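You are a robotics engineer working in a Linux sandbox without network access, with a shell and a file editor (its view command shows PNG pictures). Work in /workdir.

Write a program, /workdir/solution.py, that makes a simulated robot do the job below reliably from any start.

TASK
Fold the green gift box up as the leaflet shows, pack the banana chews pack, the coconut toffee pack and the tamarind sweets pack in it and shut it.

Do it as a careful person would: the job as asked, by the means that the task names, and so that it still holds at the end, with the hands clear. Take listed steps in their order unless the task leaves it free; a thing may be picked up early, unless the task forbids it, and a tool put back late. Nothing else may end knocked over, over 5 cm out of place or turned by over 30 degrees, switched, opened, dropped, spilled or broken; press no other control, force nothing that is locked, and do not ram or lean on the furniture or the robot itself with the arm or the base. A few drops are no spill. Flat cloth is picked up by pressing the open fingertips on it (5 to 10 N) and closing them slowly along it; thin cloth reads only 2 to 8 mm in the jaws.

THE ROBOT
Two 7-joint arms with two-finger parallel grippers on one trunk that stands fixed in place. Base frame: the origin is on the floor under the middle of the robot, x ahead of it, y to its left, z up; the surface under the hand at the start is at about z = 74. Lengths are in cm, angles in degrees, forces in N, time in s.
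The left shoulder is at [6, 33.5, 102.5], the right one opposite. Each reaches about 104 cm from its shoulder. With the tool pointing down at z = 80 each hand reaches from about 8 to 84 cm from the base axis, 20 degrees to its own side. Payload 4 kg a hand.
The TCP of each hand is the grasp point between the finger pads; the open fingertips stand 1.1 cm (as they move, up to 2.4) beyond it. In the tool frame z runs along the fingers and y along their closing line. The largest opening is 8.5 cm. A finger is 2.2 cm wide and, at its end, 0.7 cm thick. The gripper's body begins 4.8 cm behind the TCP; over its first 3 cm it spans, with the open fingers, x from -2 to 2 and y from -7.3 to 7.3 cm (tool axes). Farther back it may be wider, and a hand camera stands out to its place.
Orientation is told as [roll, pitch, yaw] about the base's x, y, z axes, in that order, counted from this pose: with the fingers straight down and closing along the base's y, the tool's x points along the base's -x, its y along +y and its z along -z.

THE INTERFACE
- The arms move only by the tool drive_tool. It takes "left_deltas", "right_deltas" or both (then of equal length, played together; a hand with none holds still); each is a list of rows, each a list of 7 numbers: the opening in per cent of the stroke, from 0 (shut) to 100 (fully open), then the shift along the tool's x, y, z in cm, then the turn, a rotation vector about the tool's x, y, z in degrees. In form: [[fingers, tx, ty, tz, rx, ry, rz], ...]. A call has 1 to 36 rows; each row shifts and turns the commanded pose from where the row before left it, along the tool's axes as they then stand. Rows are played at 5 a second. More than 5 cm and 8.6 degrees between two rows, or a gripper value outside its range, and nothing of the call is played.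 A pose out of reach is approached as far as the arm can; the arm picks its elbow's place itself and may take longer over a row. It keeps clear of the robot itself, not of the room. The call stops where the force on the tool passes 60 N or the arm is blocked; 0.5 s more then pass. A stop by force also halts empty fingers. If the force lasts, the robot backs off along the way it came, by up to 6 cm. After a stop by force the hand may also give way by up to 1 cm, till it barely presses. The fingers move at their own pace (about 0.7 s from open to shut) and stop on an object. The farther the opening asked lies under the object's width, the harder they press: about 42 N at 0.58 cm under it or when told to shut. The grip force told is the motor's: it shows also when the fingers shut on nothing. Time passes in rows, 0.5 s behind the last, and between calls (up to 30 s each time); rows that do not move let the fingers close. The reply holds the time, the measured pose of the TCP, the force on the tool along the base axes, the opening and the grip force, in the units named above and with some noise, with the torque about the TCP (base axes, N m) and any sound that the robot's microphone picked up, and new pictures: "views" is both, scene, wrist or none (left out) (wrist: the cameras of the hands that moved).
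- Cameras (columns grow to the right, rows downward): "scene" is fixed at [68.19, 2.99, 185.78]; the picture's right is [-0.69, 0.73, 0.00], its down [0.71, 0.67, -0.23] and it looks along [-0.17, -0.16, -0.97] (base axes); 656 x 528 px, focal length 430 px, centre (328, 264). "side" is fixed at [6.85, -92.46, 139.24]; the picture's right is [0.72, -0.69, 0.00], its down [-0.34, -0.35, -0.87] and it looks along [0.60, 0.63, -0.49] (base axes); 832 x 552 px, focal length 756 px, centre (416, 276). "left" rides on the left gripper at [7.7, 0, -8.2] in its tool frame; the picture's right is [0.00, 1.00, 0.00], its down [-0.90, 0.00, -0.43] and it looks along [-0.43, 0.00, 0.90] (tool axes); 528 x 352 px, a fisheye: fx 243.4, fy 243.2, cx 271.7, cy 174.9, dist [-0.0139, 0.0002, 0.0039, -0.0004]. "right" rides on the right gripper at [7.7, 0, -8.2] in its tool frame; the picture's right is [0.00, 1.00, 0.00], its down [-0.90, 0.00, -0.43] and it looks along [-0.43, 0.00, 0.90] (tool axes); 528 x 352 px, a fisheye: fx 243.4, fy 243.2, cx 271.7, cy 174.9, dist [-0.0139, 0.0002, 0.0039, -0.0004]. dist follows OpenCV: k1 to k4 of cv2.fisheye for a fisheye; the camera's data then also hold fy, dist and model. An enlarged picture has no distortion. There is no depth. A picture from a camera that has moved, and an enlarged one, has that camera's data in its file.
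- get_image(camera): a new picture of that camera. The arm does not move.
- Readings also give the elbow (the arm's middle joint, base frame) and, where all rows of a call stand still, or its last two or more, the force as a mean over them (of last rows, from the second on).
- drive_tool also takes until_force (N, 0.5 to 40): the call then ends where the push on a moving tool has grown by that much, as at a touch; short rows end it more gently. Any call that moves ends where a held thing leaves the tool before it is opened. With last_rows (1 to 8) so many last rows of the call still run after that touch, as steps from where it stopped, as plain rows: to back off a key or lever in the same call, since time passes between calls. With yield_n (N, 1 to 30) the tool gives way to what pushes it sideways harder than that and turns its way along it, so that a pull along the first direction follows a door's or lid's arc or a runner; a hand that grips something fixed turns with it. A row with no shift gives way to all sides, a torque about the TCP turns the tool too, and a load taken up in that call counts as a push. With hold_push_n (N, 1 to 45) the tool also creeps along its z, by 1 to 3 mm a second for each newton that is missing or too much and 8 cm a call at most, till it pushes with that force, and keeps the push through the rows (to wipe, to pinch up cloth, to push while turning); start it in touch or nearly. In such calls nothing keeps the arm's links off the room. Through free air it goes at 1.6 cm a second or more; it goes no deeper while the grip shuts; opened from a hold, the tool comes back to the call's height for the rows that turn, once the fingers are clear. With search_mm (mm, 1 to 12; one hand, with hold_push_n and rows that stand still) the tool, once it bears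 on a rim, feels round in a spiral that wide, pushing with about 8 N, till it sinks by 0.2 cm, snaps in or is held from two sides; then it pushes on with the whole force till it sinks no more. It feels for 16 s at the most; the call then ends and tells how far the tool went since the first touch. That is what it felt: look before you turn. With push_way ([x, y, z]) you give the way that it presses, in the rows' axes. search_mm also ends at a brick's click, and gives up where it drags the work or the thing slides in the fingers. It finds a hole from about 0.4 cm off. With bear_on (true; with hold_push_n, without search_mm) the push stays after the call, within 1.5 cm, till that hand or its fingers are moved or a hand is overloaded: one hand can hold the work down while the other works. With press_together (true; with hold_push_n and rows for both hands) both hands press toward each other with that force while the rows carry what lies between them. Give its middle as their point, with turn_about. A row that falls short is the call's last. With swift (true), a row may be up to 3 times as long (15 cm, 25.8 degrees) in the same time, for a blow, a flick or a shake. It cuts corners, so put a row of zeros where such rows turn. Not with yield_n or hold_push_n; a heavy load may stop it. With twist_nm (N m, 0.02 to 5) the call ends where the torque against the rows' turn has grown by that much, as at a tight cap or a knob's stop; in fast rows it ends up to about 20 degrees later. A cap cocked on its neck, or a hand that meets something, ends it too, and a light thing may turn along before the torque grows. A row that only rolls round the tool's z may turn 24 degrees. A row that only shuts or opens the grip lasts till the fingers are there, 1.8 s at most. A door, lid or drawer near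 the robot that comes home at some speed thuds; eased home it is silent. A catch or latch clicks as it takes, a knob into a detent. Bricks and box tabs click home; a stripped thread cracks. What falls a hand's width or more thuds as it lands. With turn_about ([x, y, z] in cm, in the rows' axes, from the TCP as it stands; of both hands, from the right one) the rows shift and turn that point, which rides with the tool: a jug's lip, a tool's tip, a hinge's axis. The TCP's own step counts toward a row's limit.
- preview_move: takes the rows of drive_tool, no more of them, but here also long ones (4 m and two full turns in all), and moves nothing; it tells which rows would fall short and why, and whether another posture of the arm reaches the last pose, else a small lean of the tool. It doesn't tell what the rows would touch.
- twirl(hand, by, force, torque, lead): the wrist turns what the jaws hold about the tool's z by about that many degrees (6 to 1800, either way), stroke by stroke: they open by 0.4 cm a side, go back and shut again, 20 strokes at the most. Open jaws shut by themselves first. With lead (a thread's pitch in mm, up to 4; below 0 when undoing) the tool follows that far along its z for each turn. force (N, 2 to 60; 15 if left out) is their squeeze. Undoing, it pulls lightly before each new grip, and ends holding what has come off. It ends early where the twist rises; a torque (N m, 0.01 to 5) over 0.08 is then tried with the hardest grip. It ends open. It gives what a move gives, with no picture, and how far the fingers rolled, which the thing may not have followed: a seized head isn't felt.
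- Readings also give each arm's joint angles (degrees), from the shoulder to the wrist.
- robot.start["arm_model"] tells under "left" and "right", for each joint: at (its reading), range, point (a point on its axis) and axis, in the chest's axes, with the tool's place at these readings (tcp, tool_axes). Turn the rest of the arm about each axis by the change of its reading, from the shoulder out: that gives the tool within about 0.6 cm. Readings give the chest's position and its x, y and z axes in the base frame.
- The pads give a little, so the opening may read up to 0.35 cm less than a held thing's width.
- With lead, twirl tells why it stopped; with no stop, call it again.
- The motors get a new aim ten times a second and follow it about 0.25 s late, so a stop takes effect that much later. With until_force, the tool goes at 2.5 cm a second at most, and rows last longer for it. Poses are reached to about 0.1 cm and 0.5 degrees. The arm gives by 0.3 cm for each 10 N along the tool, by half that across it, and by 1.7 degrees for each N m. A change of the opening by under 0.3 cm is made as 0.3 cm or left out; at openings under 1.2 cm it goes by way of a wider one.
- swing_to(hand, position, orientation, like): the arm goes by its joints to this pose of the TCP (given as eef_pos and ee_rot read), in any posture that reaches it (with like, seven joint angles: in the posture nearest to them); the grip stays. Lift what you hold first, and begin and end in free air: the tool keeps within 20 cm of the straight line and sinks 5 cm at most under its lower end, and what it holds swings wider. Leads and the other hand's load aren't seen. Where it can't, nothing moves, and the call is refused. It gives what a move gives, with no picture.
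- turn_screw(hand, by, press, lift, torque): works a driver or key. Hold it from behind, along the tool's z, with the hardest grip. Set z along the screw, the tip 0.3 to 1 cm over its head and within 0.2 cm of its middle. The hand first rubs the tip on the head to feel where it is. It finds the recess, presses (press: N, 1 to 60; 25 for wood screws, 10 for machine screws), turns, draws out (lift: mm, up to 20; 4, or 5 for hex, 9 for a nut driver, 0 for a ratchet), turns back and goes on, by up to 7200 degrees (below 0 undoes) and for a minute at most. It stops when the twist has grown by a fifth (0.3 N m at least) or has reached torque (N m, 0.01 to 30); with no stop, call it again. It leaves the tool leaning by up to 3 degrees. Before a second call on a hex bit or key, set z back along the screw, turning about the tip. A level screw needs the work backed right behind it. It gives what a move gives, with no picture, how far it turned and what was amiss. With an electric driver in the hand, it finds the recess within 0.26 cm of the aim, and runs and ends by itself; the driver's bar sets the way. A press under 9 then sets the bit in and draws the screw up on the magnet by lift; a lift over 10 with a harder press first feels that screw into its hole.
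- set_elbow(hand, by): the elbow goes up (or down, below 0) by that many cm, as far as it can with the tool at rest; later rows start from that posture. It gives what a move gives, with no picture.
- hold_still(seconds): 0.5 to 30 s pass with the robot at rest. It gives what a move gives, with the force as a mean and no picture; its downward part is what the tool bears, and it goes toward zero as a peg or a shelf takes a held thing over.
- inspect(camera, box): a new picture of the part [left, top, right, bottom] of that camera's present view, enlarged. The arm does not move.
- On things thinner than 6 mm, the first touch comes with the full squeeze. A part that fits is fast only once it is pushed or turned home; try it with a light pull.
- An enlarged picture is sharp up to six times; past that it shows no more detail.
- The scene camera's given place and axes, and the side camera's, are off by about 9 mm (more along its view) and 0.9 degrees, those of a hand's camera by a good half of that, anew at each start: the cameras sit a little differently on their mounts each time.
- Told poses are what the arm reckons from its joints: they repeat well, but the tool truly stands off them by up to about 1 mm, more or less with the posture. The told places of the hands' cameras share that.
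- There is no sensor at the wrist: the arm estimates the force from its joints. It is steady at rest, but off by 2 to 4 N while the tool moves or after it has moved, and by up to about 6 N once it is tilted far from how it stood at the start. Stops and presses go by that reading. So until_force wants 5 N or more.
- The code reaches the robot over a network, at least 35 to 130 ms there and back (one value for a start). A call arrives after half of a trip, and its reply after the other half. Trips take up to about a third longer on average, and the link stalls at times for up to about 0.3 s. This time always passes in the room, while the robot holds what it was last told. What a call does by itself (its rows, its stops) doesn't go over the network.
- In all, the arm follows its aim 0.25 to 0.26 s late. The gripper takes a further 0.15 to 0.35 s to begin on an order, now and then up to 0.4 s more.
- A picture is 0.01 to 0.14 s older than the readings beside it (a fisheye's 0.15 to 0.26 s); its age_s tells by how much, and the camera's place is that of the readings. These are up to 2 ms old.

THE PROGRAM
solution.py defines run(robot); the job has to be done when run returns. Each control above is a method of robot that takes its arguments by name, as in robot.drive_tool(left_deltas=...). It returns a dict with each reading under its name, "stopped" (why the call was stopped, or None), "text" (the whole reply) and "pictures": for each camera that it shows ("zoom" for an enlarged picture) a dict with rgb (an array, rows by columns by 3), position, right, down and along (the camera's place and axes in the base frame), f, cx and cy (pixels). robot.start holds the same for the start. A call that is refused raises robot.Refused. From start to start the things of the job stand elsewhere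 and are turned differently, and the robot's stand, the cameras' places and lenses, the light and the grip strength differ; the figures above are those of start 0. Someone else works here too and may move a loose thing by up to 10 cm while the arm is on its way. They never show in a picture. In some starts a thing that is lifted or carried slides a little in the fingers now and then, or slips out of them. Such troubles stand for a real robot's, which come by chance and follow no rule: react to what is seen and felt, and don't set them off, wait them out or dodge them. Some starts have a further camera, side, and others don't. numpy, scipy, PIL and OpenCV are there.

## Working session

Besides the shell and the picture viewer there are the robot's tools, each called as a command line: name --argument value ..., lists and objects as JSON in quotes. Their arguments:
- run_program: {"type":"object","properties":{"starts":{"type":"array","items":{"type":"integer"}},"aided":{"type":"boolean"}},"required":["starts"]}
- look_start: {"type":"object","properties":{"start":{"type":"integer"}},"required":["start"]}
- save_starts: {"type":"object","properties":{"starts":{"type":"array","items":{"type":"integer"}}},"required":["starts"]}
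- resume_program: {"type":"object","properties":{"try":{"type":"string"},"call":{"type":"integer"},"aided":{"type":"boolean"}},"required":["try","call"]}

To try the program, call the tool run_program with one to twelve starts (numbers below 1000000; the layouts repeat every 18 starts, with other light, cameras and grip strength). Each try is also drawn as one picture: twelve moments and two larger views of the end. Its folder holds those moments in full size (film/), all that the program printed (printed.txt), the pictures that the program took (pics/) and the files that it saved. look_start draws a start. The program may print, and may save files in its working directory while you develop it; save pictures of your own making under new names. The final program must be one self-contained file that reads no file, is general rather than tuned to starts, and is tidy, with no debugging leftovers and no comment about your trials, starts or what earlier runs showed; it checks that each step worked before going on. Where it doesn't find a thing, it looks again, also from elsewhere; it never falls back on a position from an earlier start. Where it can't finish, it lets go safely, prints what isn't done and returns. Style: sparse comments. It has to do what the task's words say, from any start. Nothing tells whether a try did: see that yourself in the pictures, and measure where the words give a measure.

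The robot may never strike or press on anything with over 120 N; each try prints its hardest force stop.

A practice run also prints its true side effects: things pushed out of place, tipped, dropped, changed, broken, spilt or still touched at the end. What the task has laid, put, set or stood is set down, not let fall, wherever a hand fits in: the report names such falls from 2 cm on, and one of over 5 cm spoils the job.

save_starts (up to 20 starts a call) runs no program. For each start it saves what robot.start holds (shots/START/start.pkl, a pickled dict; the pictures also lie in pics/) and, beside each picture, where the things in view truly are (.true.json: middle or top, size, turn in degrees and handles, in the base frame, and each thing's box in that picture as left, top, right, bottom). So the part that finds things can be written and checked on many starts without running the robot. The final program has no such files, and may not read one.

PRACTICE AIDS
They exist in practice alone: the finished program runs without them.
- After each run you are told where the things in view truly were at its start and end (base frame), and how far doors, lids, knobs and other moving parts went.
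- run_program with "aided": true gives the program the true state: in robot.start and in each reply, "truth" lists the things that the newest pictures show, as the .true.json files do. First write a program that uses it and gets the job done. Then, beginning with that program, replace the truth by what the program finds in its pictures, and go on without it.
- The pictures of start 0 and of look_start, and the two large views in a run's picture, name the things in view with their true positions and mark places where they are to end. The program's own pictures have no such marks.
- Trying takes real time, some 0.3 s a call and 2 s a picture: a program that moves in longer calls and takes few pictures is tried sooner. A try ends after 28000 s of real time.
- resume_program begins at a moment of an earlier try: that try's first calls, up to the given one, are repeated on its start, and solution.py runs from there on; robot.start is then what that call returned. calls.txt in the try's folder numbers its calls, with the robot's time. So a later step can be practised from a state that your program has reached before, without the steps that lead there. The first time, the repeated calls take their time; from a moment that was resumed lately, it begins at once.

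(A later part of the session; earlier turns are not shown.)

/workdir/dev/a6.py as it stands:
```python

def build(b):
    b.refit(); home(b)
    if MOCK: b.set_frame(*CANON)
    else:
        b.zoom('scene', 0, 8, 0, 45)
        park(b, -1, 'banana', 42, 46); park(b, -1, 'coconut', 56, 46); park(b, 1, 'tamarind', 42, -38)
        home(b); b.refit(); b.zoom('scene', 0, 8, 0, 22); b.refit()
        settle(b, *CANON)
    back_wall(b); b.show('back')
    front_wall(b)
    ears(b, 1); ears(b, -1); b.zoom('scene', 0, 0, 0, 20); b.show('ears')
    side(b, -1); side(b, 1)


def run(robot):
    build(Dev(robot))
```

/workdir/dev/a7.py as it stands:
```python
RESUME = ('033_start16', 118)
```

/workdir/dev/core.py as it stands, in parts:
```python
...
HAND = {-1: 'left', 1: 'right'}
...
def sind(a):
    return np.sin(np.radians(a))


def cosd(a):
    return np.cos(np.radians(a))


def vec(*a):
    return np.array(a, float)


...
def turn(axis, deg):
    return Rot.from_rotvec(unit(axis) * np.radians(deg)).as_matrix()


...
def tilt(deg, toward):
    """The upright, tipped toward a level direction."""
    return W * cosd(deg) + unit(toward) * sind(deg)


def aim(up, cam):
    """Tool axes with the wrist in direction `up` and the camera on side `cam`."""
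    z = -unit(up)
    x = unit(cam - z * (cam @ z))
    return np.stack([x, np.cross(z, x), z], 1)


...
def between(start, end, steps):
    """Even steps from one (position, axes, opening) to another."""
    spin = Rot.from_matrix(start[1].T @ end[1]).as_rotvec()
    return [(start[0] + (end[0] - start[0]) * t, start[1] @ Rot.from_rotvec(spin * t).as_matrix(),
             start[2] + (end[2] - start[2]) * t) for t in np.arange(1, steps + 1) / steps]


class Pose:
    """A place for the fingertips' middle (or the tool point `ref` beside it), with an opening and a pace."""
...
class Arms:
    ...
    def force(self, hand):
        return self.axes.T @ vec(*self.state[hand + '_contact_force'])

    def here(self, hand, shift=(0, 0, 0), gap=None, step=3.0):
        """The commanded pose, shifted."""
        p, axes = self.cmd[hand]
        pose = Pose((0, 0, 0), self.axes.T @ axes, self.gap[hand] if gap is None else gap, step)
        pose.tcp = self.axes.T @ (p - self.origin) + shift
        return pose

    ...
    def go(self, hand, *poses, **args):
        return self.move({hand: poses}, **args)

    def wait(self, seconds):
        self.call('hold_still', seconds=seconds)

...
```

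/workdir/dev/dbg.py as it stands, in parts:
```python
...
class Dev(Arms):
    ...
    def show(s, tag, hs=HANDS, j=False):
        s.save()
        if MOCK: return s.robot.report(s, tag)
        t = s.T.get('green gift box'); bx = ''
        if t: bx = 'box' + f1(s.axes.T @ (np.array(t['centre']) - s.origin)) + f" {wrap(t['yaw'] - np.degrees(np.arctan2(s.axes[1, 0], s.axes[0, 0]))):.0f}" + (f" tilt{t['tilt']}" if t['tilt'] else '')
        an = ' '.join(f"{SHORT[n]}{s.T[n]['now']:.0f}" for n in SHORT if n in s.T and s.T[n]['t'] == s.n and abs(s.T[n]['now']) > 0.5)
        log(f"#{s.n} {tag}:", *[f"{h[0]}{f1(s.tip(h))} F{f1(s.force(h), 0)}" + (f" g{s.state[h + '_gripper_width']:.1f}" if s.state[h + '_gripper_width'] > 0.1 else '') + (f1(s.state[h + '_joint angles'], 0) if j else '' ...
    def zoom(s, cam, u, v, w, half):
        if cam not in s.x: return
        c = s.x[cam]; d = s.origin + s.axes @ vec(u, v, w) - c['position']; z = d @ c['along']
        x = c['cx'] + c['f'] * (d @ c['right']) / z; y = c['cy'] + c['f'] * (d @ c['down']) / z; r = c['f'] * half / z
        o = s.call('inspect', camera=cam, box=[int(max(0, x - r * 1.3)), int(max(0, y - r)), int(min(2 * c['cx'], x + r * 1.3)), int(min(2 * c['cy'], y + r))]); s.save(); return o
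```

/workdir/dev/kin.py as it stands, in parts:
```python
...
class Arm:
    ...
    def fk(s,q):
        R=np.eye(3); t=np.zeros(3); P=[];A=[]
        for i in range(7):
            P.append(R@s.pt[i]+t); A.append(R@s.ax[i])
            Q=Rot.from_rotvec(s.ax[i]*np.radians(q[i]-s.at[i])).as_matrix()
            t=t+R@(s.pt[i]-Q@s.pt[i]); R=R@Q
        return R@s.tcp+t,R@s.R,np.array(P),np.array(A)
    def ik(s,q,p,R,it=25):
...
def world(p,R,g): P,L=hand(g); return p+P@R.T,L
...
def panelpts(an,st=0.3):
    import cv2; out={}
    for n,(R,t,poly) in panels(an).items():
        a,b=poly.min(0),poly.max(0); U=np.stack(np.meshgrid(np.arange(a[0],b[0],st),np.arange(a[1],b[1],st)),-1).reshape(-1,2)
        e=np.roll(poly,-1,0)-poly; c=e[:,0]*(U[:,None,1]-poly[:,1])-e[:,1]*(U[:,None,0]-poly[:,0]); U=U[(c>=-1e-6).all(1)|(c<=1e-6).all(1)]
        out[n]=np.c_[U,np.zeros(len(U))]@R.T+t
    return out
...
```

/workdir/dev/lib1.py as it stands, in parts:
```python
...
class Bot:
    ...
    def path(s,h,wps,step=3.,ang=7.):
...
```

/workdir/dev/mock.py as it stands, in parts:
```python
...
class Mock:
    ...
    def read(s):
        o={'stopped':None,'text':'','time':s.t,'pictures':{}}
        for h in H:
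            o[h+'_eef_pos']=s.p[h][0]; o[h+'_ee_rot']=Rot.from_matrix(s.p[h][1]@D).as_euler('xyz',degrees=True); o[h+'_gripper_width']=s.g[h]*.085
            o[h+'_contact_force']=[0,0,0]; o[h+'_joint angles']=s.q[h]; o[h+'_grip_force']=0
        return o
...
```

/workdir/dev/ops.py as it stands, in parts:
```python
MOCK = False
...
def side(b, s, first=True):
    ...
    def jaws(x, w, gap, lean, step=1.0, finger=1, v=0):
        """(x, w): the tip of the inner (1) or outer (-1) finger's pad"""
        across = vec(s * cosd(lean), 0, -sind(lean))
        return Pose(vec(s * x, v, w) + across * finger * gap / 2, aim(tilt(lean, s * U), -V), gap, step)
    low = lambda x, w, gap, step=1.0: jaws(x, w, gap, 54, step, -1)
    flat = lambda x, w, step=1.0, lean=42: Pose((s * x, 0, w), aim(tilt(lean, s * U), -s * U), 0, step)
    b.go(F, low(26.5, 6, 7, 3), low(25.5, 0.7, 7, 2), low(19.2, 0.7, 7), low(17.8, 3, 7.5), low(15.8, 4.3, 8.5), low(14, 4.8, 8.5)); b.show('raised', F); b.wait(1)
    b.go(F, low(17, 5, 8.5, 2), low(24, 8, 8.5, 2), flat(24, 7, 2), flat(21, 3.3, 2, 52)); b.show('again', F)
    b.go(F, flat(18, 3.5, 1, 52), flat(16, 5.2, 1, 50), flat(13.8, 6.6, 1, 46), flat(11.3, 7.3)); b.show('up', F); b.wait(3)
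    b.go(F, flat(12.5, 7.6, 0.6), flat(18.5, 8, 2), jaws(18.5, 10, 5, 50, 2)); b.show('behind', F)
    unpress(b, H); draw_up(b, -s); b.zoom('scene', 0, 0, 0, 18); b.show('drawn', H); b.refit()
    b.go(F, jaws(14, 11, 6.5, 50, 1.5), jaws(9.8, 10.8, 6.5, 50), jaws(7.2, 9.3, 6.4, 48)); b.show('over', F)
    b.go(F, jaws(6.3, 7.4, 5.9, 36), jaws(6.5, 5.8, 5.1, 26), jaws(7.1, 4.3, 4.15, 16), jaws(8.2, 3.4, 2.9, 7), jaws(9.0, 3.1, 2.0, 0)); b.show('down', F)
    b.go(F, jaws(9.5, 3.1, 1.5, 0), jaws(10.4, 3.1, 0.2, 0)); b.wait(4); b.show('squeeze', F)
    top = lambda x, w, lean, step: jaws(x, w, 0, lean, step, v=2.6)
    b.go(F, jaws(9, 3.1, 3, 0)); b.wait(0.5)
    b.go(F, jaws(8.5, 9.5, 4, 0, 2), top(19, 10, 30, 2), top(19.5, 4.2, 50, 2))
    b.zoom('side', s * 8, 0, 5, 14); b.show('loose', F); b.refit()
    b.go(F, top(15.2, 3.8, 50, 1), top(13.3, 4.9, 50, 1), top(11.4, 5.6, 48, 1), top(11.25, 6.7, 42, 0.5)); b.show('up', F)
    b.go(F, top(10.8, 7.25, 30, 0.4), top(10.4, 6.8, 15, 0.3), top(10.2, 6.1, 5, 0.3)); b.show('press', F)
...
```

resume_program --try "runs/033_start16" --call 118 --aided true

```text
start 16: the program ran to its end; ended at 487 s after 60 calls; force stops 0; side effects: none; picture: runs/034_start16/film.png
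truly, at the start (base frame, cm): green gift box middle [52.9, -4.0, 74.1], turned -69.0 degrees; banana chews pack middle [44.2, 39.0, 75.1], turned -81.0 degrees; green gift box inside top [53.2, -3.9, 74.3], turned -69.0 degrees; coconut toffee pack middle [56.3, 27.6, 75.1], turned 3.0 degrees; tamarind sweets pack middle [40.9, -32.8, 75.1], turned -10.0 degrees; green gift box left inner wall middle [45.3, 15.8, 74.1], turned to 0.0 degrees (shut 90.0, open 0.0); green gift box left wall top middle [46.6, 12.5, 74.1], turned to 0.0 degrees (shut 90.0, open 0.0); green gift box front wall middle [43.6, -7.5, 74.1], turned to 0.0 degrees (shut 90.0, open 0.0); green gift box right front ear middle [48.6, -20.1, 74.1], turned to -0.0 degrees (shut 90.0, open 0.0); green gift box left outer wall middle [47.8, 9.2, 74.1], turned to 0.0 degrees (shut 90.0, open 0.0); green gift box left front ear middle [38.9, 5.1, 74.1], turned to -0.0 degrees (shut 90.0, open 0.0); green gift box right outer wall middle [57.9, -17.2, 74.1], turned to 0.0 degrees (shut 90.0, open 0.0); green gift box left back ear middle [57.2, 12.1, 74.1], turned to 0.0 degrees (shut 90.0, open 0.0); green gift box right wall top middle [59.2, -20.5, 74.1], turned to 0.0 degrees (shut 90.0, open 0.0); green gift box right inner wall middle [60.4, -23.8, 74.1], turned to 0.0 degrees (shut 90.0, open 0.0); green gift box back wall middle [62.1, -0.5, 74.1], turned to -0.0 degrees (shut 90.0, open 0.0)
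truly, at the end (base frame, cm): green gift box middle [47.5, 2.9, 74.1], turned -93.0 degrees; banana chews pack middle [42.1, 46.1, 75.1], turned 180.0 degrees; green gift box inside top [47.9, 2.9, 74.3], turned -93.0 degrees; coconut toffee pack middle [56.1, 46.1, 75.1], turned 0.0 degrees; tamarind sweets pack middle [42.0, -38.1, 75.1], turned 0.0 degrees; green gift box right wall top middle [46.7, -11.9, 79.6], turned to 42.1 degrees (shut 90.0, open 0.0); green gift box right lid wing middle [56.0, -9.7, 86.8], turned to 0.1 degrees (shut 90.0, open 0.0); green gift box right inner wall middle [46.9, -8.8, 80.7], turned to 73.0 degrees (shut 90.0, open 0.0); green gift box left inner wall middle [48.1, 14.9, 81.0], turned to 74.3 degrees (shut 90.0, open 0.0); green gift box lid middle [56.6, 2.4, 86.7], turned to -20.4 degrees (shut 90.0, open 0.0); green gift box left lid wing middle [57.1, 14.5, 86.9], turned to 3.2 degrees (shut 90.0, open 0.0); green gift box right outer wall middle [46.8, -9.9, 76.7], turned to 51.9 degrees (shut 90.0, open 0.0); green gift box left front ear middle [44.3, 13.7, 77.3], turned to 88.0 degrees (shut 90.0, open 0.0); green gift box left back ear middle [51.7, 13.3, 77.3], turned to 88.3 degrees (shut 90.0, open 0.0); green gift box right back ear middle [50.6, -7.9, 77.3], turned to 88.5 degrees (shut 90.0, open 0.0); green gift box left wall top middle [48.2, 17.8, 79.5], turned to 33.3 degrees (shut 90.0, open 0.0)
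truly, parts that move: green gift box left inner wall turns from 90 (shut) to 0 (open) degrees: 0 at the start, 0 to 137.4 on the way, 74.3 at the end; green gift box left wall top turns from 90 (shut) to 0 (open) degrees: 0 at the start, 0 to 61.8 on the way, 33.3 at the end; green gift box front wall turns from 90 (shut) to 0 (open) degrees: 0 at the start, 0 to 147.9 on the way, 88.9 at the end; green gift box right front ear turns from 90 (shut) to 0 (open) degrees: -0 at the start, -34.7 to 151 on the way, 92.7 at the end; green gift box left outer wall turns from 90 (shut) to 0 (open) degrees: 0 at the start, -0.1 to 90.7 on the way, 51.3 at the end; green gift box left front ear turns from 90 (shut) to 0 (open) degrees: -0 at the start, -32.1 to 151.9 on the way, 88 at the end; green gift box right outer wall turns from 90 (shut) to 0 (open) degrees: 0 at the start, -0.1 to 90.5 on the way, 51.9 at the end; green gift box left back ear turns from 90 (shut) to 0 (open) degrees: 0 at the start, -59.7 to 152.8 on the way, 88.3 at the end
```

```bash
cd /workdir; dev/lg | cut -c1-200
```

```text
resumed 118 350.2 350.2
#118 squeeze: l[-10.6 -0.1 3.2] F[-1 -1 0] g0.9 box[-0.1 0.0 0.1] -0 LFE90 LBE90 LO90 LT58 LI121 LW3 RFE87 RBE87
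#122 loose: l[-19.4 2.5 4.3] F[2 -1 -0] box[-0.2 0.0 0.1] -0 LFE88 LBE89 LO52 LT30 LI75 LW3 RFE87 RBE87 RO1
#123 up: l[-11.1 2.5 6.8] F[-0 -2 1] box[0.0 0.0 0.5] 0 tilt2 LFE90 LBE90 LO89 LT30 LI74 LW3 RFE88 RBE88 RO2
#124 press: l[-10.3 2.5 6.6] F[-4 -3 8] box[1.0 0.1 0.1] 0 LFE90 LBE90 LO90 LT30 LI74 LW3 RFE92 RBE96 RO1
#125 H off: l[-10.2 2.6 6.6] F[-1 -1 7] box[1.2 0.1 0.1] 0 BW92 LID-20 LFE90 LBE90 LO90 LT30 LI74 LW3 RFE88 RBE88
#126 H in: l[-10.2 2.6 6.6] F[-1 -1 8] r[-4.5 -2.0 3.1] F[1 0 -2] box[1.2 -0.0 0.1] 0 FW89 BW91 LID-20 LFE90 LBE90 LO90 LT34 LI97 LW3 RFE88 RBE88
#127 push: l[-10.5 2.7 6.5] F[-7 -0 7] r[-9.4 -2.0 2.2] F[9 -2 2] box[0.5 -1.1 0.1] -7 FW89 BW91 LID-20 LFE90 LBE90 LO90 LT55 LI123 LW3 RFE87 RBE88
#128 push: l[-10.6 2.7 6.5] F[-7 0 6] r[-9.7 -2.0 2.2] F[9 0 -1] box[0.3 -1.4 0.1] -9 FW89 BW91 LID-20 LFE90 LBE90 LO90 LT58 LI121 LW3 RFE87 RBE88
#129 press: l[-10.6 2.7 6.5] F[-7 -1 12] r[-9.7 -2.0 2.2] F[8 1 -1] box[0.3 -1.4 0.1] -9 FW89 BW91 LID-20 LFE90 LBE90 LO90 LT60 LI120 LW3 RFE87 RBE88
#130 press: l[-10.5 2.7 6.5] F[-8 -3 19] r[-9.7 -2.0 2.2] F[8 1 -1] box[0.3 -1.4 0.1] -9 FW89 BW91 LID-20 LFE90 LBE90 LO90 LT60 LI120 LW3 RFE87 RBE88
#131 press: l[-10.5 2.7 6.4] F[-9 -5 26] r[-9.7 -2.0 2.2] F[8 1 -1] box[0.3 -1.4 0.1] -9 FW89 BW91 LID-20 LFE90 LBE90 LO90 LT60 LI120 LW3 RFE87 RBE88
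#132 press: l[-10.5 2.7 6.4] F[-11 -7 34] r[-9.7 -2.0 2.2] F[8 1 -2] box[0.3 -1.4 0.1] -9 FW89 BW91 LID-20 LFE90 LBE90 LO90 LT60 LI119 LW3 RFE87 RBE88
#133 press: l[-10.5 2.7 6.3] F[-12 -8 42] r[-9.7 -1.9 2.2] F[8 1 -2] box[0.3 -1.4 0.1] -9 FW89 BW91 LID-20 LFE90 LBE90 LO90 LT61 LI119 LW3 RFE87 RBE88
#135 H out: l[-10.5 2.7 6.3] F[-11 -8 41] r[4.0 -2.0 11.9] F[-0 -0 -1] box[0.3 -1.4 0.1] -9 BW91 LID-20 LFE100 LBE100 LO91 LT62 LI74 LW3 RFE87 RBE88
#136 off: l[-16.9 2.4 12.1] F[0 -0 -0] box[2.4 -1.8 0.1] -8 FW89 BW89 LID-20 LO52 LT35 LI73 LW3 RFE87 RBE88
#137 end: l[-16.9 2.4 12.1] F[0 -0 -0] box[2.4 -1.8 0.1] -8 FW89 BW89 LID-20 LO52 LT35 LI73 LW3 RFE87 RBE88
#140 hold: l[-3.6 0.2 0.6] F[-1 -8 30] g2.2 box[0.0 0.0 0.1] 0 FW89 BW89 LID-20 LFE88 LBE88 LO52 LT35 LI73 LW3 RBE88
#141 in e=-0.13: r[24.8 -0.0 -0.1] F[11 -0 5] box[0.0 0.0 0.1] 0 FW89 BW89 LID-20 LFE88 LBE88 LO52 LT35 LI73
#142    72: r[20.7 -0.0 5.8] F[6 0 13] box[0.0 0.0 0.1] 0 FW89 BW89 LFE88 LBE88 LO52 LT35 LI73 RBE88 RT5 RI66
#144    off: r[23.4 -0.0 9.4] F[-0 -1 -1] box[0.0 0.0 0.1] -1 FW89 BW89 LID-20 LFE88 LBE88 LO52 LT35 LI73 RI33
#145 raised: r[11.5 -0.1 8.3] F[1 0 -3] g8.5 box[0.0 0.0 0.1] -1 FW89 BW89 LFE88 LBE88 LO52 LI73 RFE87 RBE88 RO56 RT1 RI32
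#147 again: r[20.9 -0.1 3.4] F[-2 1 -2] box[0.0 0.0 0.1] -1 FW89 BW89 LFE88 LBE88 LO52 LT35 LI73 RFE87 RO26 RT1 RI32
#148 up: r[11.3 -0.1 7.4] F[1 1 -2] box[0.0 0.0 0.1] -1 FW89 BW89 LFE88 LBE88 LO52 LI73 RFE90 RBE90 RO89 RT2 RI32
#150 behind: r[20.1 -0.0 8.2] F[-1 1 -2] g5.0 box[-0.0 0.1 0.1] -1 FW89 BW89 LFE88 LBE88 LO52 LT35 LI73 RFE88 RO47 RT1 RI32
   #151>> stopped in row 5 (left hand): the held thing left the tool; the commanded pose is now the measured one
#153 drawn: l[-10.4 0.1 6.7] F[1 -2 21] g4.6 box[0.2 0.7 0.1] -1 LFE92 LBE92 LO51 LT33 LI87 LW3 RFE87 RBE88 RO46 RT1 RI32
#154 drawn: l[-10.4 0.1 6.7] F[1 -2 21] g4.6 box[0.2 0.7 0.1] -1 LFE92 LBE92 LO51 LT33 LI87 LW3 RFE87 RBE88 RO46 RT1 RI32
#155 over: r[9.3 -0.1 6.9] F[-1 1 -0] g6.5 box[0.0 0.0 0.1] 0 LFE95 LBE95 LO51 LT33 LI87 RFE90 RBE90 RO90 RT8 RI53
#156 down: r[9.9 -0.0 3.2] F[-4 -2 2] g2.2 box[0.0 0.0 0.1] 0 LFE97 LBE96 LO52 LT33 LI87 LW3 RFE90 RBE90 RO90 RT18 RI138
#158 squeeze: r[10.5 -0.0 3.1] F[1 -0 2] g0.9 box[0.0 0.0 0.1] 0 LFE98 LBE97 LO52 LT33 LI87 LW3 RFE90 RBE90 RO90 RT58 RI121
#162 loose: r[19.5 2.6 4.2] F[-1 2 -2] box[0.1 0.0 0.1] 0 LFE98 LBE98 LO52 LT33 LI87 LW3 RFE88 RBE88 RO52 RT31 RI75
#163 up: r[11.2 2.5 6.8] F[-0 1 -1] box[0.0 0.0 0.1] 0 LFE98 LBE98 LO52 LT33 LI87 RFE89 RBE89 RO88 RT31 RI75
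#164 press: r[10.5 2.6 6.8] F[9 -3 13] box[-0.1 -0.0 0.1] 0 LFE98 LBE98 LO52 LT33 LI87 RFE90 RBE90 RO90 RT63 RI75
   #165>> stopped in row 4 (left hand): the held thing left the tool; the commanded pose is now the measured one
#166 H off: r[10.1 2.8 6.8] F[3 -0 17] box[-0.6 0.1 0.1] 0 LFE88 LO51 LT33 LI75 LW3 RFE90 RBE90 RO90 RT65 RI74
#167 H in: l[4.5 -2.0 3.0] F[2 -1 1] r[10.0 2.8 6.8] F[3 1 17] box[-0.6 0.1 0.1] 0 FW89 BW89 LID-20 LFE88 LBE88 RFE90 RBE90 RO90 RT70 RI74
#168 push: l[9.2 -1.9 2.5] F[-11 -5 7] r[10.4 2.9 6.7] F[7 -1 16] box[-0.0 -0.6 0.1] 4 FW89 BW89 LID-20 LFE88 LBE88 RFE90 RBE90 RO90 RT76 RI94
#169 push: l[9.4 -1.9 2.4] F[-13 -7 7] r[10.5 2.9 6.7] F[8 1 17] box[0.1 -0.8 0.1] 6 FW89 BW89 LID-20 LFE88 LBE88 RFE90 RBE90 RO90 RT76 RI94
#170 press: l[9.4 -1.9 2.4] F[-13 -7 6] r[10.5 2.9 6.7] F[9 0 23] box[0.1 -0.8 0.1] 6 FW89 BW89 LID-20 LFE88 LBE88 RFE90 RBE90 RO90 RT75 RI94
#171 press: l[9.5 -1.9 2.4] F[-13 -6 6] r[10.5 2.9 6.7] F[11 -1 31] box[0.1 -0.8 0.1] 6 FW89 BW89 LID-20 LFE88 LBE88 RFE90 RBE90 RO90 RT75 RI94
#172 press: l[9.5 -1.9 2.4] F[-12 -6 6] r[10.5 2.9 6.7] F[13 -3 38] box[0.1 -0.8 0.1] 6 FW89 BW89 LID-20 LFE88 LBE88 RFE90 RBE90 RO90 RT75 RI94
#173 press: l[9.5 -1.9 2.4] F[-12 -6 6] r[10.5 2.9 6.7] F[14 -4 46] box[0.1 -0.8 0.1] 6 FW89 BW89 LID-20 LFE88 LBE88 RFE90 RBE90 RO90 RT75 RI94
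#174 press: l[9.5 -1.9 2.4] F[-12 -6 6] r[10.5 2.9 6.7] F[16 -6 53] box[0.1 -0.8 0.1] 6 FW89 BW89 LID-20 LFE88 LBE88 RFE90 RBE90 RO90 RT75 RI95
#176 H out: l[-4.0 -2.0 12.0] F[3 -1 1] r[10.4 2.9 6.7] F[15 -5 53] box[0.1 -0.8 0.1] 6 LID-20 LFE88 LBE88 LI74 LW3 RFE93 RBE93 RO90 RT76 RI94
#177 off: r[17.0 2.6 11.7] F[-1 0 -1] box[-0.3 -1.0 0.1] 6 LID-20 LFE88 LBE88 LT33 LI74 LW3 RBE88 RO52 RT42 RI73
#178 end: r[17.0 2.6 11.7] F[-1 0 -1] box[-0.3 -1.0 0.1] 6 LID-20 LFE88 LBE88 LT33 LI74 LW3 RBE88 RO52 RT42 RI73
```

```bash
cd /workdir; cat > tmp/s1.py <<'EOF'
import sys; sys.path.insert(0,'/workdir/dev')
from kin import *
from core import *
import itertools
an=dict(FW=90,BW=90,LID=-18,LFE=90,RFE=90,LBE=90,RBE=90,LO=90,LT=90,LI=90,RO=90,RT=90,RI=90)
PP=panelpts(an); lid=np.vstack([PP[k] for k in('LID','TK','LW','RW','FW','BW','RO')]); TL=cKDTree(lid)
s=-1; res=[]
Fs={}
for fv,fl in((-4,0),(-2,0),(0,0),(1.5,0),(2.5,0),(-3,12),(3,12)):
    F=Pose((s*10.5,fv,3.1),aim(tilt(fl,-V),-V),0.9); A,La=world(F.tcp,F.axes,10); Fs[fv,fl]=cKDTree(A),La,TL.query(A)[0].min()
for hv,lean,be,roll in itertools.product((-5,-3.5,3,4.5),(30,45,55,65),(-45,-30,30,45,60,75,90),(0,90,180,270)):
    d=-s*U*cosd(be)-V*sind(be); up=tilt(lean,d); R=aim(up,W)@turn(W,roll)
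    ext=(1.3 if roll%180==0 else 2.2)*abs(sind(be))
    if ext<0.9: continue
    low=np.r_[-np.sign(R[2,:2])*(abs(R[2,:2])>0.1)*(1.1,0.65),0]
    H=Pose((s*10.25,hv,6.8),R,0,ref=low); B,Lb=world(H.tcp,H.axes,0); m=Lb!='pad'; B,Lb=B[m][::2],Lb[m][::2]
    dl=min(TL.query(B,distance_upper_bound=6)[0].min(),B[:,2].min(),6)
    if dl<0.8: continue
    for (fv,fl),(TA,La,fd) in Fs.items():
        if abs(fv-hv)<3: continue
        dd,i=TA.query(B,distance_upper_bound=5); k=dd.argmin()
        res.append((round(min(dd[k],dl+1,fd+1.5),1),'F',fv,fl,'H',hv,lean,be,roll,f'ext{ext:.1f}',round(dd[k],1),round(dl,1),round(fd,1),La[i[k]] if dd[k]<5 else '',Lb[k]))
for r in sorted(res,reverse=True)[:45]: print(*r)
EOF
python3 tmp/s1.py
```

```text
2.2 F 2.5 0 H -5 65 90 180 ext1.3 2.2 1.2 0.7 cam link
2.2 F 2.5 0 H -5 65 90 0 ext1.3 2.2 1.2 0.7 cam link
2.1 F 2.5 0 H -5 65 75 180 ext1.3 2.1 1.2 0.7 cam link
2.1 F 2.5 0 H -5 65 75 0 ext1.3 2.1 1.2 0.7 cam link
2.0 F 2.5 0 H -5 65 60 180 ext1.1 2.0 1.0 0.7 cam link
2.0 F 2.5 0 H -5 65 60 0 ext1.1 2.0 1.0 0.7 cam link
2.0 F 2.5 0 H -5 65 45 180 ext0.9 2.0 1.0 0.7 cam link
2.0 F 2.5 0 H -5 65 45 0 ext0.9 2.0 1.0 0.7 cam link
1.8 F 1.5 0 H -5 65 90 180 ext1.3 1.8 1.2 1.7 cam link
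1.8 F 1.5 0 H -5 65 90 0 ext1.3 1.8 1.2 1.7 cam link
1.7 F 1.5 0 H -5 65 75 180 ext1.3 1.7 1.2 1.7 cam link
1.7 F 1.5 0 H -5 65 75 0 ext1.3 1.7 1.2 1.7 cam link
1.7 F 1.5 0 H -5 65 45 180 ext0.9 1.7 1.0 1.7 cam link
1.6 F 2.5 0 H -3.5 65 90 180 ext1.3 1.6 1.2 0.7 cam link
1.6 F 2.5 0 H -3.5 65 90 0 ext1.3 1.6 1.2 0.7 cam link
1.6 F 1.5 0 H -5 65 60 180 ext1.1 1.6 1.0 1.7 cam link
1.6 F 1.5 0 H -5 65 60 0 ext1.1 1.6 1.0 1.7 cam link
1.5 F 2.5 0 H -3.5 65 75 180 ext1.3 1.5 1.1 0.7 cam link
1.5 F 2.5 0 H -3.5 65 75 0 ext1.3 1.5 1.1 0.7 cam link
1.5 F 2.5 0 H -3.5 65 45 180 ext0.9 1.5 1.0 0.7 cam link
1.4 F 2.5 0 H -3.5 65 60 180 ext1.1 1.4 1.0 0.7 cam link
1.4 F 2.5 0 H -3.5 65 60 0 ext1.1 1.4 1.0 0.7 cam link
1.3 F 2.5 0 H -5 55 90 180 ext1.3 1.3 1.4 0.7 cam link
1.3 F 2.5 0 H -5 55 90 0 ext1.3 1.3 1.4 0.7 cam link
1.3 F 1.5 0 H -3.5 65 45 180 ext0.9 1.3 1.0 1.7 cam link
1.3 F 0 0 H -5 65 45 180 ext0.9 1.3 1.0 3.1 cam link
1.2 F 1.5 0 H -3.5 65 90 180 ext1.3 1.2 1.2 1.7 cam link
1.2 F 1.5 0 H -3.5 65 90 0 ext1.3 1.2 1.2 1.7 cam link
1.2 F 0 0 H -5 65 90 180 ext1.3 1.2 1.2 3.1 cam link
1.2 F 0 0 H -5 65 90 0 ext1.3 1.2 1.2 3.1 cam link
1.1 F 2.5 0 H -5 55 75 180 ext1.3 1.1 1.4 0.7 cam link
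1.1 F 2.5 0 H -5 55 75 0 ext1.3 1.1 1.4 0.7 cam link
1.1 F 1.5 0 H -3.5 65 60 180 ext1.1 1.1 1.0 1.7 cam link
1.1 F 1.5 0 H -5 65 45 0 ext0.9 1.1 1.0 1.7 vision cam
1.1 F 0 0 H -5 65 60 180 ext1.1 1.1 1.0 3.1 cam link
1.0 F 2.5 0 H -5 55 60 180 ext1.1 1.0 1.3 0.7 cam link
1.0 F 2.5 0 H -5 55 60 0 ext1.1 1.0 1.3 0.7 vision cam
1.0 F 2.5 0 H -5 55 45 180 ext0.9 1.0 1.2 0.7 cam link
1.0 F 1.5 0 H -3.5 65 75 180 ext1.3 1.0 1.1 1.7 cam link
1.0 F 1.5 0 H -3.5 65 75 0 ext1.3 1.0 1.1 1.7 cam link
1.0 F 0 0 H -3.5 65 45 180 ext0.9 1.0 1.0 3.1 cam palm
1.0 F 0 0 H -5 65 75 180 ext1.3 1.0 1.2 3.1 cam link
1.0 F 0 0 H -5 65 75 0 ext1.3 1.0 1.2 3.1 cam link
0.8 F 1.5 0 H -5 55 90 180 ext1.3 0.8 1.4 1.7 cam link
0.8 F 1.5 0 H -5 55 90 0 ext1.3 0.8 1.4 1.7 cam link
```

```bash
cd /workdir; cat > tmp/s2.py <<'EOF'
import sys; sys.path.insert(0,'/workdir/dev')
from kin import *
from core import *
import itertools
an=dict(FW=90,BW=90,LID=-18,LFE=90,RFE=90,LBE=90,RBE=90,LO=90,LT=90,LI=90,RO=90,RT=90,RI=90)
PP=panelpts(an); lid=np.vstack([PP[k] for k in('LID','TK','LW','RW','FW','BW','RO')]); TL=cKDTree(lid)
s=-1
print(Arm('left').rng.tolist())
for fv,hv,lean,be in [(1.5,-4,65,0),(2,-4,60,0),(2,-4,70,0),(2,-4,60,15),(2,-4.5,60,30),(1.5,-4.8,65,35),(1.5,-4.8,65,45),(1.5,-4.8,70,45),(1.5,-4.8,70,60)]:
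    F=Pose((s*10.5,fv,3.1),aim(W,-V),0.9); A,La=world(F.tcp,F.axes,10); TA=cKDTree(A)
    d=-s*U*cosd(be)-V*sind(be); R=aim(tilt(lean,d),W)
    H=Pose((s*10.4,hv,6.7),R,0,ref=(-1.1,0,0)); B,Lb=world(H.tcp,H.axes,0); m=Lb!='pad'; B,Lb=B[m],Lb[m]
    dl=TL.query(B)[0]; dd,i=TA.query(B); k=dd.argmin()
    print(fv,hv,lean,be,'hands',round(dd[k],1),La[i[k]],Lb[k],'box',round(dl.min(),1),Lb[dl.argmin()])
    for s2 in(-1,1):
        R=aim(tilt(lean,-s2*U*cosd(be)-V*sind(be)),W); H=Pose((s2*10.4,hv,6.7),R,0,ref=(-1.1,0,0)); Q=turn(W,-90)
        a=Arm(HAND[-s2]); q=np.array([13,39,-34,82,22,66,40.] if s2<0 else [-8,40,-38,96,29,54,229]); 
        if s2>0: q[6]=-131
        p0,R0=a.fk(q)[:2]
        for p,Rr,_ in between((p0,R0,0),(vec(49,5,74)+Q@H.tcp,Q@H.axes,0),15): q,e,er=a.ik(q,p,Rr)
        print('     ',s2,q.round(),round(e,1),round(er,1),a.fk(q)[2][3].round())
EOF
python3 tmp/s2.py
```

```text
[[-175.0, 175.0], [-126.0, 126.0], [-175.0, 175.0], [2.0, 145.0], [-175.0, 175.0], [-117.0, 117.0], [-175.0, 175.0]]
1.5 -4 65 0 hands 0.1 link link box 1.2 block
      -1 [-13.  82. -65. 107.  18.  -3.  70.] 0.0 0.0 [ 46. -43. 109.]
      1 [ -31.  105.  -90.  114.  -90.  -32. -164.] 0.0 0.0 [40. 55. 92.]
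2 -4 60 0 hands 0.0 link link box 1.8 follower
      -1 [ -9.  75. -62. 107.  16.  -2.  66.] 0.0 0.0 [ 46. -40. 114.]
      1 [ -29.   99.  -89.  114.  -90.  -33. -170.] 0.0 0.0 [42. 54. 96.]
2 -4 70 0 hands 0.2 link link box 1.2 block
      -1 [-16.  89. -69. 107.  20.  -3.  75.] 0.0 0.0 [ 46. -45. 104.]
      1 [ -20.   70.  -45.  116.  -93.   29. -175.] 1.6 4.6 [ 43.  47. 117.]
2 -4 60 15 hands 0.2 vision cam box 1.4 block
      -1 [  2.  64. -48. 118.  17. -30.  45.] 0.0 0.0 [ 44. -33. 121.]
      1 [-23.  79. -67. 126. 166.  24. -84.] 0.0 0.0 [ 43.  50. 111.]
2 -4.5 60 30 hands 0.2 vision cam box 1.2 follower
      -1 [ 25.  54. -26. 126.   6. -53.  24.] 0.0 0.0 [ 37. -19. 127.]
      1 [ -12.   77.  -63.  136.  172.   55. -105.] 0.0 0.0 [ 46.  43. 113.]
1.5 -4.8 65 35 hands 0.5 vision cam box 0.9 link
      -1 [ 31.  58. -23. 129.   1. -68.  21.] 0.0 0.0 [ 37. -15. 125.]
      1 [-12.  92. -69. 140. 175.  72. -95.] 0.0 0.0 [ 47.  43. 102.]
1.5 -4.8 65 45 hands 0.7 vision cam box 1.0 follower
      -1 [ 52.  55.  -8. 129. -14. -70.   6.] 0.0 0.0 [ 28.  -6. 127.]
      1 [  19.   66.  -35.  142.  175.   87. -148.] 0.0 0.1 [ 42.  21. 120.]
1.5 -4.8 70 45 hands 1.9 vision cam box 0.7 link
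      -1 [ 48.  60. -13. 130. -13. -81.   9.] 0.0 0.0 [ 31.  -6. 123.]
      1 [  99.  112.   83.  145.    1.  -95. -103.] 0.3 0.4 [ 1. -5. 86.]
1.5 -4.8 70 60 hands 2.1 cam link box 0.9 follower
      -1 [ 82.  59.  16. 124. -39. -63. -12.] 0.0 0.0 [ 11.   3. 124.]
      1 [ 118.  115.   87.  141.   16.  -63. -123.] 0.0 0.0 [-11.  -1.  84.]
```

```bash
cd /workdir; python3 - <<'EOF'
p='dev/ops.py'; t=open(p).read()
i=t.index("    b.go(F, jaws(14, 11, 6.5, 50, 1.5)")
t=t[:i]+'''    def roll(x, w, gap, lean, step=1.0, v=0, back=12):
        R = turn(U, back) @ aim(tilt(lean, s * U), V)
        return Pose((s * x, v, w), R, gap, step, ref=(0, np.sign(R[0, 1]) * -s * gap / 2, 0))
    if MOCK: b.x['an'] = dict(FW=90, BW=90, LID=-18, LFE=90, RFE=90, LBE=90, RBE=90)
    b.go(F, Pose((s * 23, 0, 9), aim(tilt(50, s * U), W), 3), roll(18.5, 10, 5, 50, 2)); b.show('flipped', F, j=True)
    b.go(F, roll(14, 11, 6.5, 50, 1.5), roll(9.8, 10.8, 6.5, 50), roll(7.2, 9.3, 6.4, 48)); b.show('over', F)
    b.go(F, roll(6.3, 7.4, 5.9, 36), roll(6.5, 5.8, 5.1, 26), roll(7.1, 4.3, 4.15, 16), roll(8.2, 3.4, 2.9, 7), roll(8.7, 3.3, 2.4, 0)); b.show('down', F, j=True)
    if MOCK: b.x['an'].update({'LR'[s > 0] + k: a for k, a in zip('OTI', (90, 60, 120))})
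    clamp = lambda w, gap, step: roll(10.53 - gap / 2, w, gap, 0, step, 2.8, 38)
    b.go(F, roll(8.7, 3.3, 2.4, 0, 1, 2.8, 38)); b.show('leant', j=True)
    b.go(F, clamp(3.2, 1.6, 0.3), clamp(3.2, 0.9, 0.3)); b.wait(1); b.show('clamp', F)
    b.zoom('side', s * 8, 0, 5, 14)
    for w in np.arange(2.8, -0.5, -0.4):
        ok = b.go(F, clamp(w, 0.9, 0.2), soft=True); b.show('press', F)
        if 'click' in b.state['text'] or not ok or b.force(F)[2] > 45: break
    b.wait(2); b.show('held', F); b.zoom('side', s * 8, 0, 5, 14)
    b.go(F, clamp(3, 3, 0.6)); b.go(F, clamp(10, 3, 2), Pose((s * 20, 0, 14), aim(W, -s * U)), Pose((s * 20, 0, 14), aim(W, -V))); b.show('off', F, j=True)
    b.go(H, b.here(H, W * 2, step=0.7), b.here(H, W * 7))
    b.zoom('scene', 0, 0, 5, 18); b.show('end', F)
    if MOCK: del b.x['an']
'''
open(p,'w').write(t)
EOF
echo "RESUME = ('033_start16', 114)" > dev/a7.py
dev/mk ops.py a6.py a7.py; python3 dev/mock.py 2>&1 | grep -v ': *$' | tail -42 | cut -c1-150
```

```text
  30s scoop: table 1.1 llink
 101s scoop: table 1.1 rlink
 103s round ear: right j4=143
 110s 150: table 0.7 rblock right j4=143
 133s back: table 0.7 rblock
 136s let go: table 0.7 rblock
 180s hold: left j7=158
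 233s raised: table 1.1 llink left j7=159
 249s behind: left j7=158
 259s flipped: | r RFE~follower:0.3 RBE~follower:0.6
 262s over: | r RFE~follower:0.3 RBE~follower:0.6
 264s down: | r RFE~follower:0.3 RBE~follower:0.6
 265s leant: | l LFE~link:0.7 LO~link:0.2 LT~link:0.2 LI~link:0.7 | r RFE~follower:0.3 RBE~follower:0.6
 268s clamp: | l LFE~link:0.4 LBE~follower:0.9 LO~link:0.1 LT~link:0.2 LI~link:0.2 | r RFE~follower:0.3 RBE~follower:0.6
 269s press: | l LFE~link:0.4 LBE~follower:0.9 LO~link:0.1 LT~link:0.2 LI~link:0.2 | r RFE~follower:0.3 RBE~follower:0.6
 269s press: | l LFE~link:0.4 LBE~link:0.8 LO~link:0.1 LT~link:0.2 LI~link:0.2 | r RFE~follower:0.3 RBE~follower:0.6
 270s press: | l LFE~link:0.4 LBE~link:0.7 LO~link:0.1 LT~link:0.2 LI~link:0.2 | r RFE~follower:0.3 RBE~follower:0.6
 271s press: | l FW~block:0.7 LFE~palm:0.3 LBE~link:0.6 LO~link:0.1 LT~palm:-0.1 LI~palm:0.1 | r RFE~follower:0.3 RBE~follower:0.6
 272s press: | l FW~block:0.4 LFE~palm:-0.0 LBE~link:0.4 LO~link:0.1 LT~palm:-0.0 LI~palm:0.1 | r RFE~follower:0.3 RBE~follower:0.6
 273s press: | l FW~block:0.1 LFE~palm:-0.1 LBE~link:0.4 LO~link:0.1 LT~palm:-0.0 LI~palm:0.1 | r RFE~follower:0.3 RBE~follower:0.6
 274s press: | l base~follower:0.6 FW~block:-0.0 LFE~palm:-0.1 LBE~link:0.4 LO~block:0.0 LT~block:-0.1 LI~block:0.0 table~follower:0.9 | r RFE~followe
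 275s press: | l base~follower:0.2 FW~block:-0.1 LFE~palm:-0.0 LBE~link:0.4 LO~block:-0.0 LT~block:-0.1 LI~block:-0.1 table~follower:0.5 | r RFE~follo
 276s press: | l base~follower:-0.0 FW~block:-0.1 LFE~palm:-0.1 LBE~link:0.4 LO~block:-0.1 LT~block:-0.1 LI~block:-0.1 table~follower:0.1 | r RFE~foll
 278s held: | l base~follower:-0.0 FW~block:-0.1 LFE~palm:-0.1 LBE~link:0.4 LO~block:-0.1 LT~block:-0.1 LI~block:-0.1 table~follower:0.1 | r RFE~follo
 286s off: | r RFE~follower:0.3 RBE~follower:0.6
 309s raised: table 1.1 rlink
 336s flipped: | l LFE~follower:0.3 LBE~follower:0.6
 338s over: | l LFE~follower:0.3 LBE~follower:0.6
 341s down: | l LFE~follower:0.3 LBE~follower:0.6
 342s leant: | l LFE~follower:0.3 LBE~follower:0.6 | r RFE~link:0.7 RO~link:0.2 RT~link:0.2 RI~link:0.7
 344s clamp: | l LFE~follower:0.3 LBE~follower:0.6 | r RFE~link:0.4 RBE~follower:0.8 RO~link:0.1 RT~link:0.1 RI~link:0.2
 345s press: | l LFE~follower:0.3 LBE~follower:0.6 | r RFE~link:0.4 RBE~follower:0.8 RO~link:0.2 RT~link:0.1 RI~link:0.2
 346s press: | l LFE~follower:0.3 LBE~follower:0.6 | r RFE~link:0.4 RBE~link:0.7 RO~link:0.1 RT~link:0.2 RI~link:0.2
 347s press: | l LFE~follower:0.3 LBE~follower:0.6 | r RFE~link:0.4 RBE~link:0.6 RO~link:0.1 RT~link:0.1 RI~link:0.2
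 348s press: | l LFE~follower:0.3 LBE~follower:0.6 | r FW~block:0.7 RFE~palm:0.3 RBE~link:0.6 RO~link:0.1 RT~palm:-0.1 RI~palm:0.2
 349s press: | l LFE~follower:0.3 LBE~follower:0.6 | r FW~block:0.4 RFE~palm:-0.1 RBE~link:0.4 RO~link:0.1 RT~palm:-0.0 RI~palm:0.1
 350s press: | l LFE~follower:0.3 LBE~follower:0.6 | r FW~block:0.1 RFE~palm:-0.1 RBE~link:0.4 RO~link:0.1 RT~palm:-0.1 RI~palm:0.1
 350s press: | l LFE~follower:0.3 LBE~follower:0.6 | r base~follower:0.6 FW~block:-0.0 RFE~palm:-0.1 RBE~link:0.4 RO~block:0.0 RT~block:-0.0 RI~block:
 351s press: | l LFE~follower:0.3 LBE~follower:0.6 | r base~follower:0.2 FW~block:-0.1 RFE~palm:-0.1 RBE~link:0.4 RO~block:-0.0 RT~block:-0.1 RI~block
 352s press: | l LFE~follower:0.3 LBE~follower:0.6 | r base~follower:-0.0 FW~block:-0.1 RFE~palm:-0.1 RBE~link:0.4 RO~block:-0.1 RT~block:-0.1 RI~bloc
 354s held: | l LFE~follower:0.3 LBE~follower:0.6 | r base~follower:-0.0 FW~block:-0.1 RFE~palm:-0.1 RBE~link:0.4 RO~block:-0.1 RT~block:-0.1 RI~block
 362s off: | l LFE~follower:0.3 LBE~follower:0.6
```

resume_program --try "runs/033_start16" --call 114 --aided true

```text
start 16: the program ran to its end; ended at 473 s after 64 calls; force stops 0; side effects: none; picture: runs/035_start16/film.png
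truly, at the start (base frame, cm): green gift box middle [52.9, -4.0, 74.1], turned -69.0 degrees; banana chews pack middle [44.2, 39.0, 75.1], turned -81.0 degrees; green gift box inside top [53.2, -3.9, 74.3], turned -69.0 degrees; coconut toffee pack middle [56.3, 27.6, 75.1], turned 3.0 degrees; tamarind sweets pack middle [40.9, -32.8, 75.1], turned -10.0 degrees; green gift box left inner wall middle [45.3, 15.8, 74.1], turned to 0.0 degrees (shut 90.0, open 0.0); green gift box left wall top middle [46.6, 12.5, 74.1], turned to 0.0 degrees (shut 90.0, open 0.0); green gift box front wall middle [43.6, -7.5, 74.1], turned to 0.0 degrees (shut 90.0, open 0.0); green gift box right front ear middle [48.6, -20.1, 74.1], turned to -0.0 degrees (shut 90.0, open 0.0); green gift box left outer wall middle [47.8, 9.2, 74.1], turned to 0.0 degrees (shut 90.0, open 0.0); green gift box left front ear middle [38.9, 5.1, 74.1], turned to -0.0 degrees (shut 90.0, open 0.0); green gift box right outer wall middle [57.9, -17.2, 74.1], turned to 0.0 degrees (shut 90.0, open 0.0); green gift box left back ear middle [57.2, 12.1, 74.1], turned to 0.0 degrees (shut 90.0, open 0.0); green gift box right wall top middle [59.2, -20.5, 74.1], turned to 0.0 degrees (shut 90.0, open 0.0); green gift box right inner wall middle [60.4, -23.8, 74.1], turned to 0.0 degrees (shut 90.0, open 0.0); green gift box back wall middle [62.1, -0.5, 74.1], turned to -0.0 degrees (shut 90.0, open 0.0)
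truly, at the end (base frame, cm): green gift box middle [51.4, 6.0, 74.1], turned -92.0 degrees; banana chews pack middle [42.1, 46.1, 75.1], turned 180.0 degrees; green gift box inside top [51.8, 5.9, 74.3], turned -92.0 degrees; coconut toffee pack middle [56.1, 46.1, 75.1], turned 0.0 degrees; tamarind sweets pack middle [42.0, -38.1, 75.1], turned 0.0 degrees; green gift box left inner wall middle [51.9, 17.8, 80.8], turned to 78.9 degrees (shut 90.0, open 0.0); green gift box left lid wing middle [61.0, 17.7, 86.9], turned to 3.3 degrees (shut 90.0, open 0.0); green gift box left wall top middle [52.0, 20.8, 79.6], turned to 33.2 degrees (shut 90.0, open 0.0); green gift box left front ear middle [48.0, 16.7, 77.4], turned to 88.3 degrees (shut 90.0, open 0.0); green gift box left back ear middle [55.5, 16.4, 77.3], turned to 88.5 degrees (shut 90.0, open 0.0); green gift box left outer wall middle [51.9, 18.8, 76.7], turned to 51.8 degrees (shut 90.0, open 0.0); green gift box right lid wing middle [60.2, -6.5, 86.8], turned to 0.1 degrees (shut 90.0, open 0.0); green gift box right wall top middle [51.0, -4.6, 80.7], turned to 86.5 degrees (shut 90.0, open 0.0); green gift box lid middle [60.6, 5.6, 86.7], turned to -20.5 degrees (shut 90.0, open 0.0); green gift box right outer wall middle [51.0, -4.9, 77.4], turned to 89.6 degrees (shut 90.0, open 0.0); green gift box right inner wall middle [51.0, -4.2, 77.5], turned to 92.8 degrees (shut 90.0, open 0.0)
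truly, parts that move: green gift box left inner wall turns from 90 (shut) to 0 (open) degrees: 0 at the start, 0 to 139.4 on the way, 78.9 at the end; green gift box left wall top turns from 90 (shut) to 0 (open) degrees: 0 at the start, 0 to 69.2 on the way, 33.2 at the end; green gift box front wall turns from 90 (shut) to 0 (open) degrees: 0 at the start, 0 to 147.9 on the way, 87.6 at the end; green gift box right front ear turns from 90 (shut) to 0 (open) degrees: -0 at the start, -34.7 to 151 on the way, 89.6 at the end; green gift box left outer wall turns from 90 (shut) to 0 (open) degrees: 0 at the start, -0.1 to 90.5 on the way, 51.8 at the end; green gift box left front ear turns from 90 (shut) to 0 (open) degrees: -0 at the start, -32.1 to 151.9 on the way, 88.3 at the end; green gift box right outer wall turns from 90 (shut) to 0 (open) degrees: 0 at the start, -0.1 to 90.5 on the way, 89.6 at the end; green gift box left back ear turns from 90 (shut) to 0 (open) degrees: 0 at the start, -59.7 to 152.8 on the way, 88.5 at the end
```

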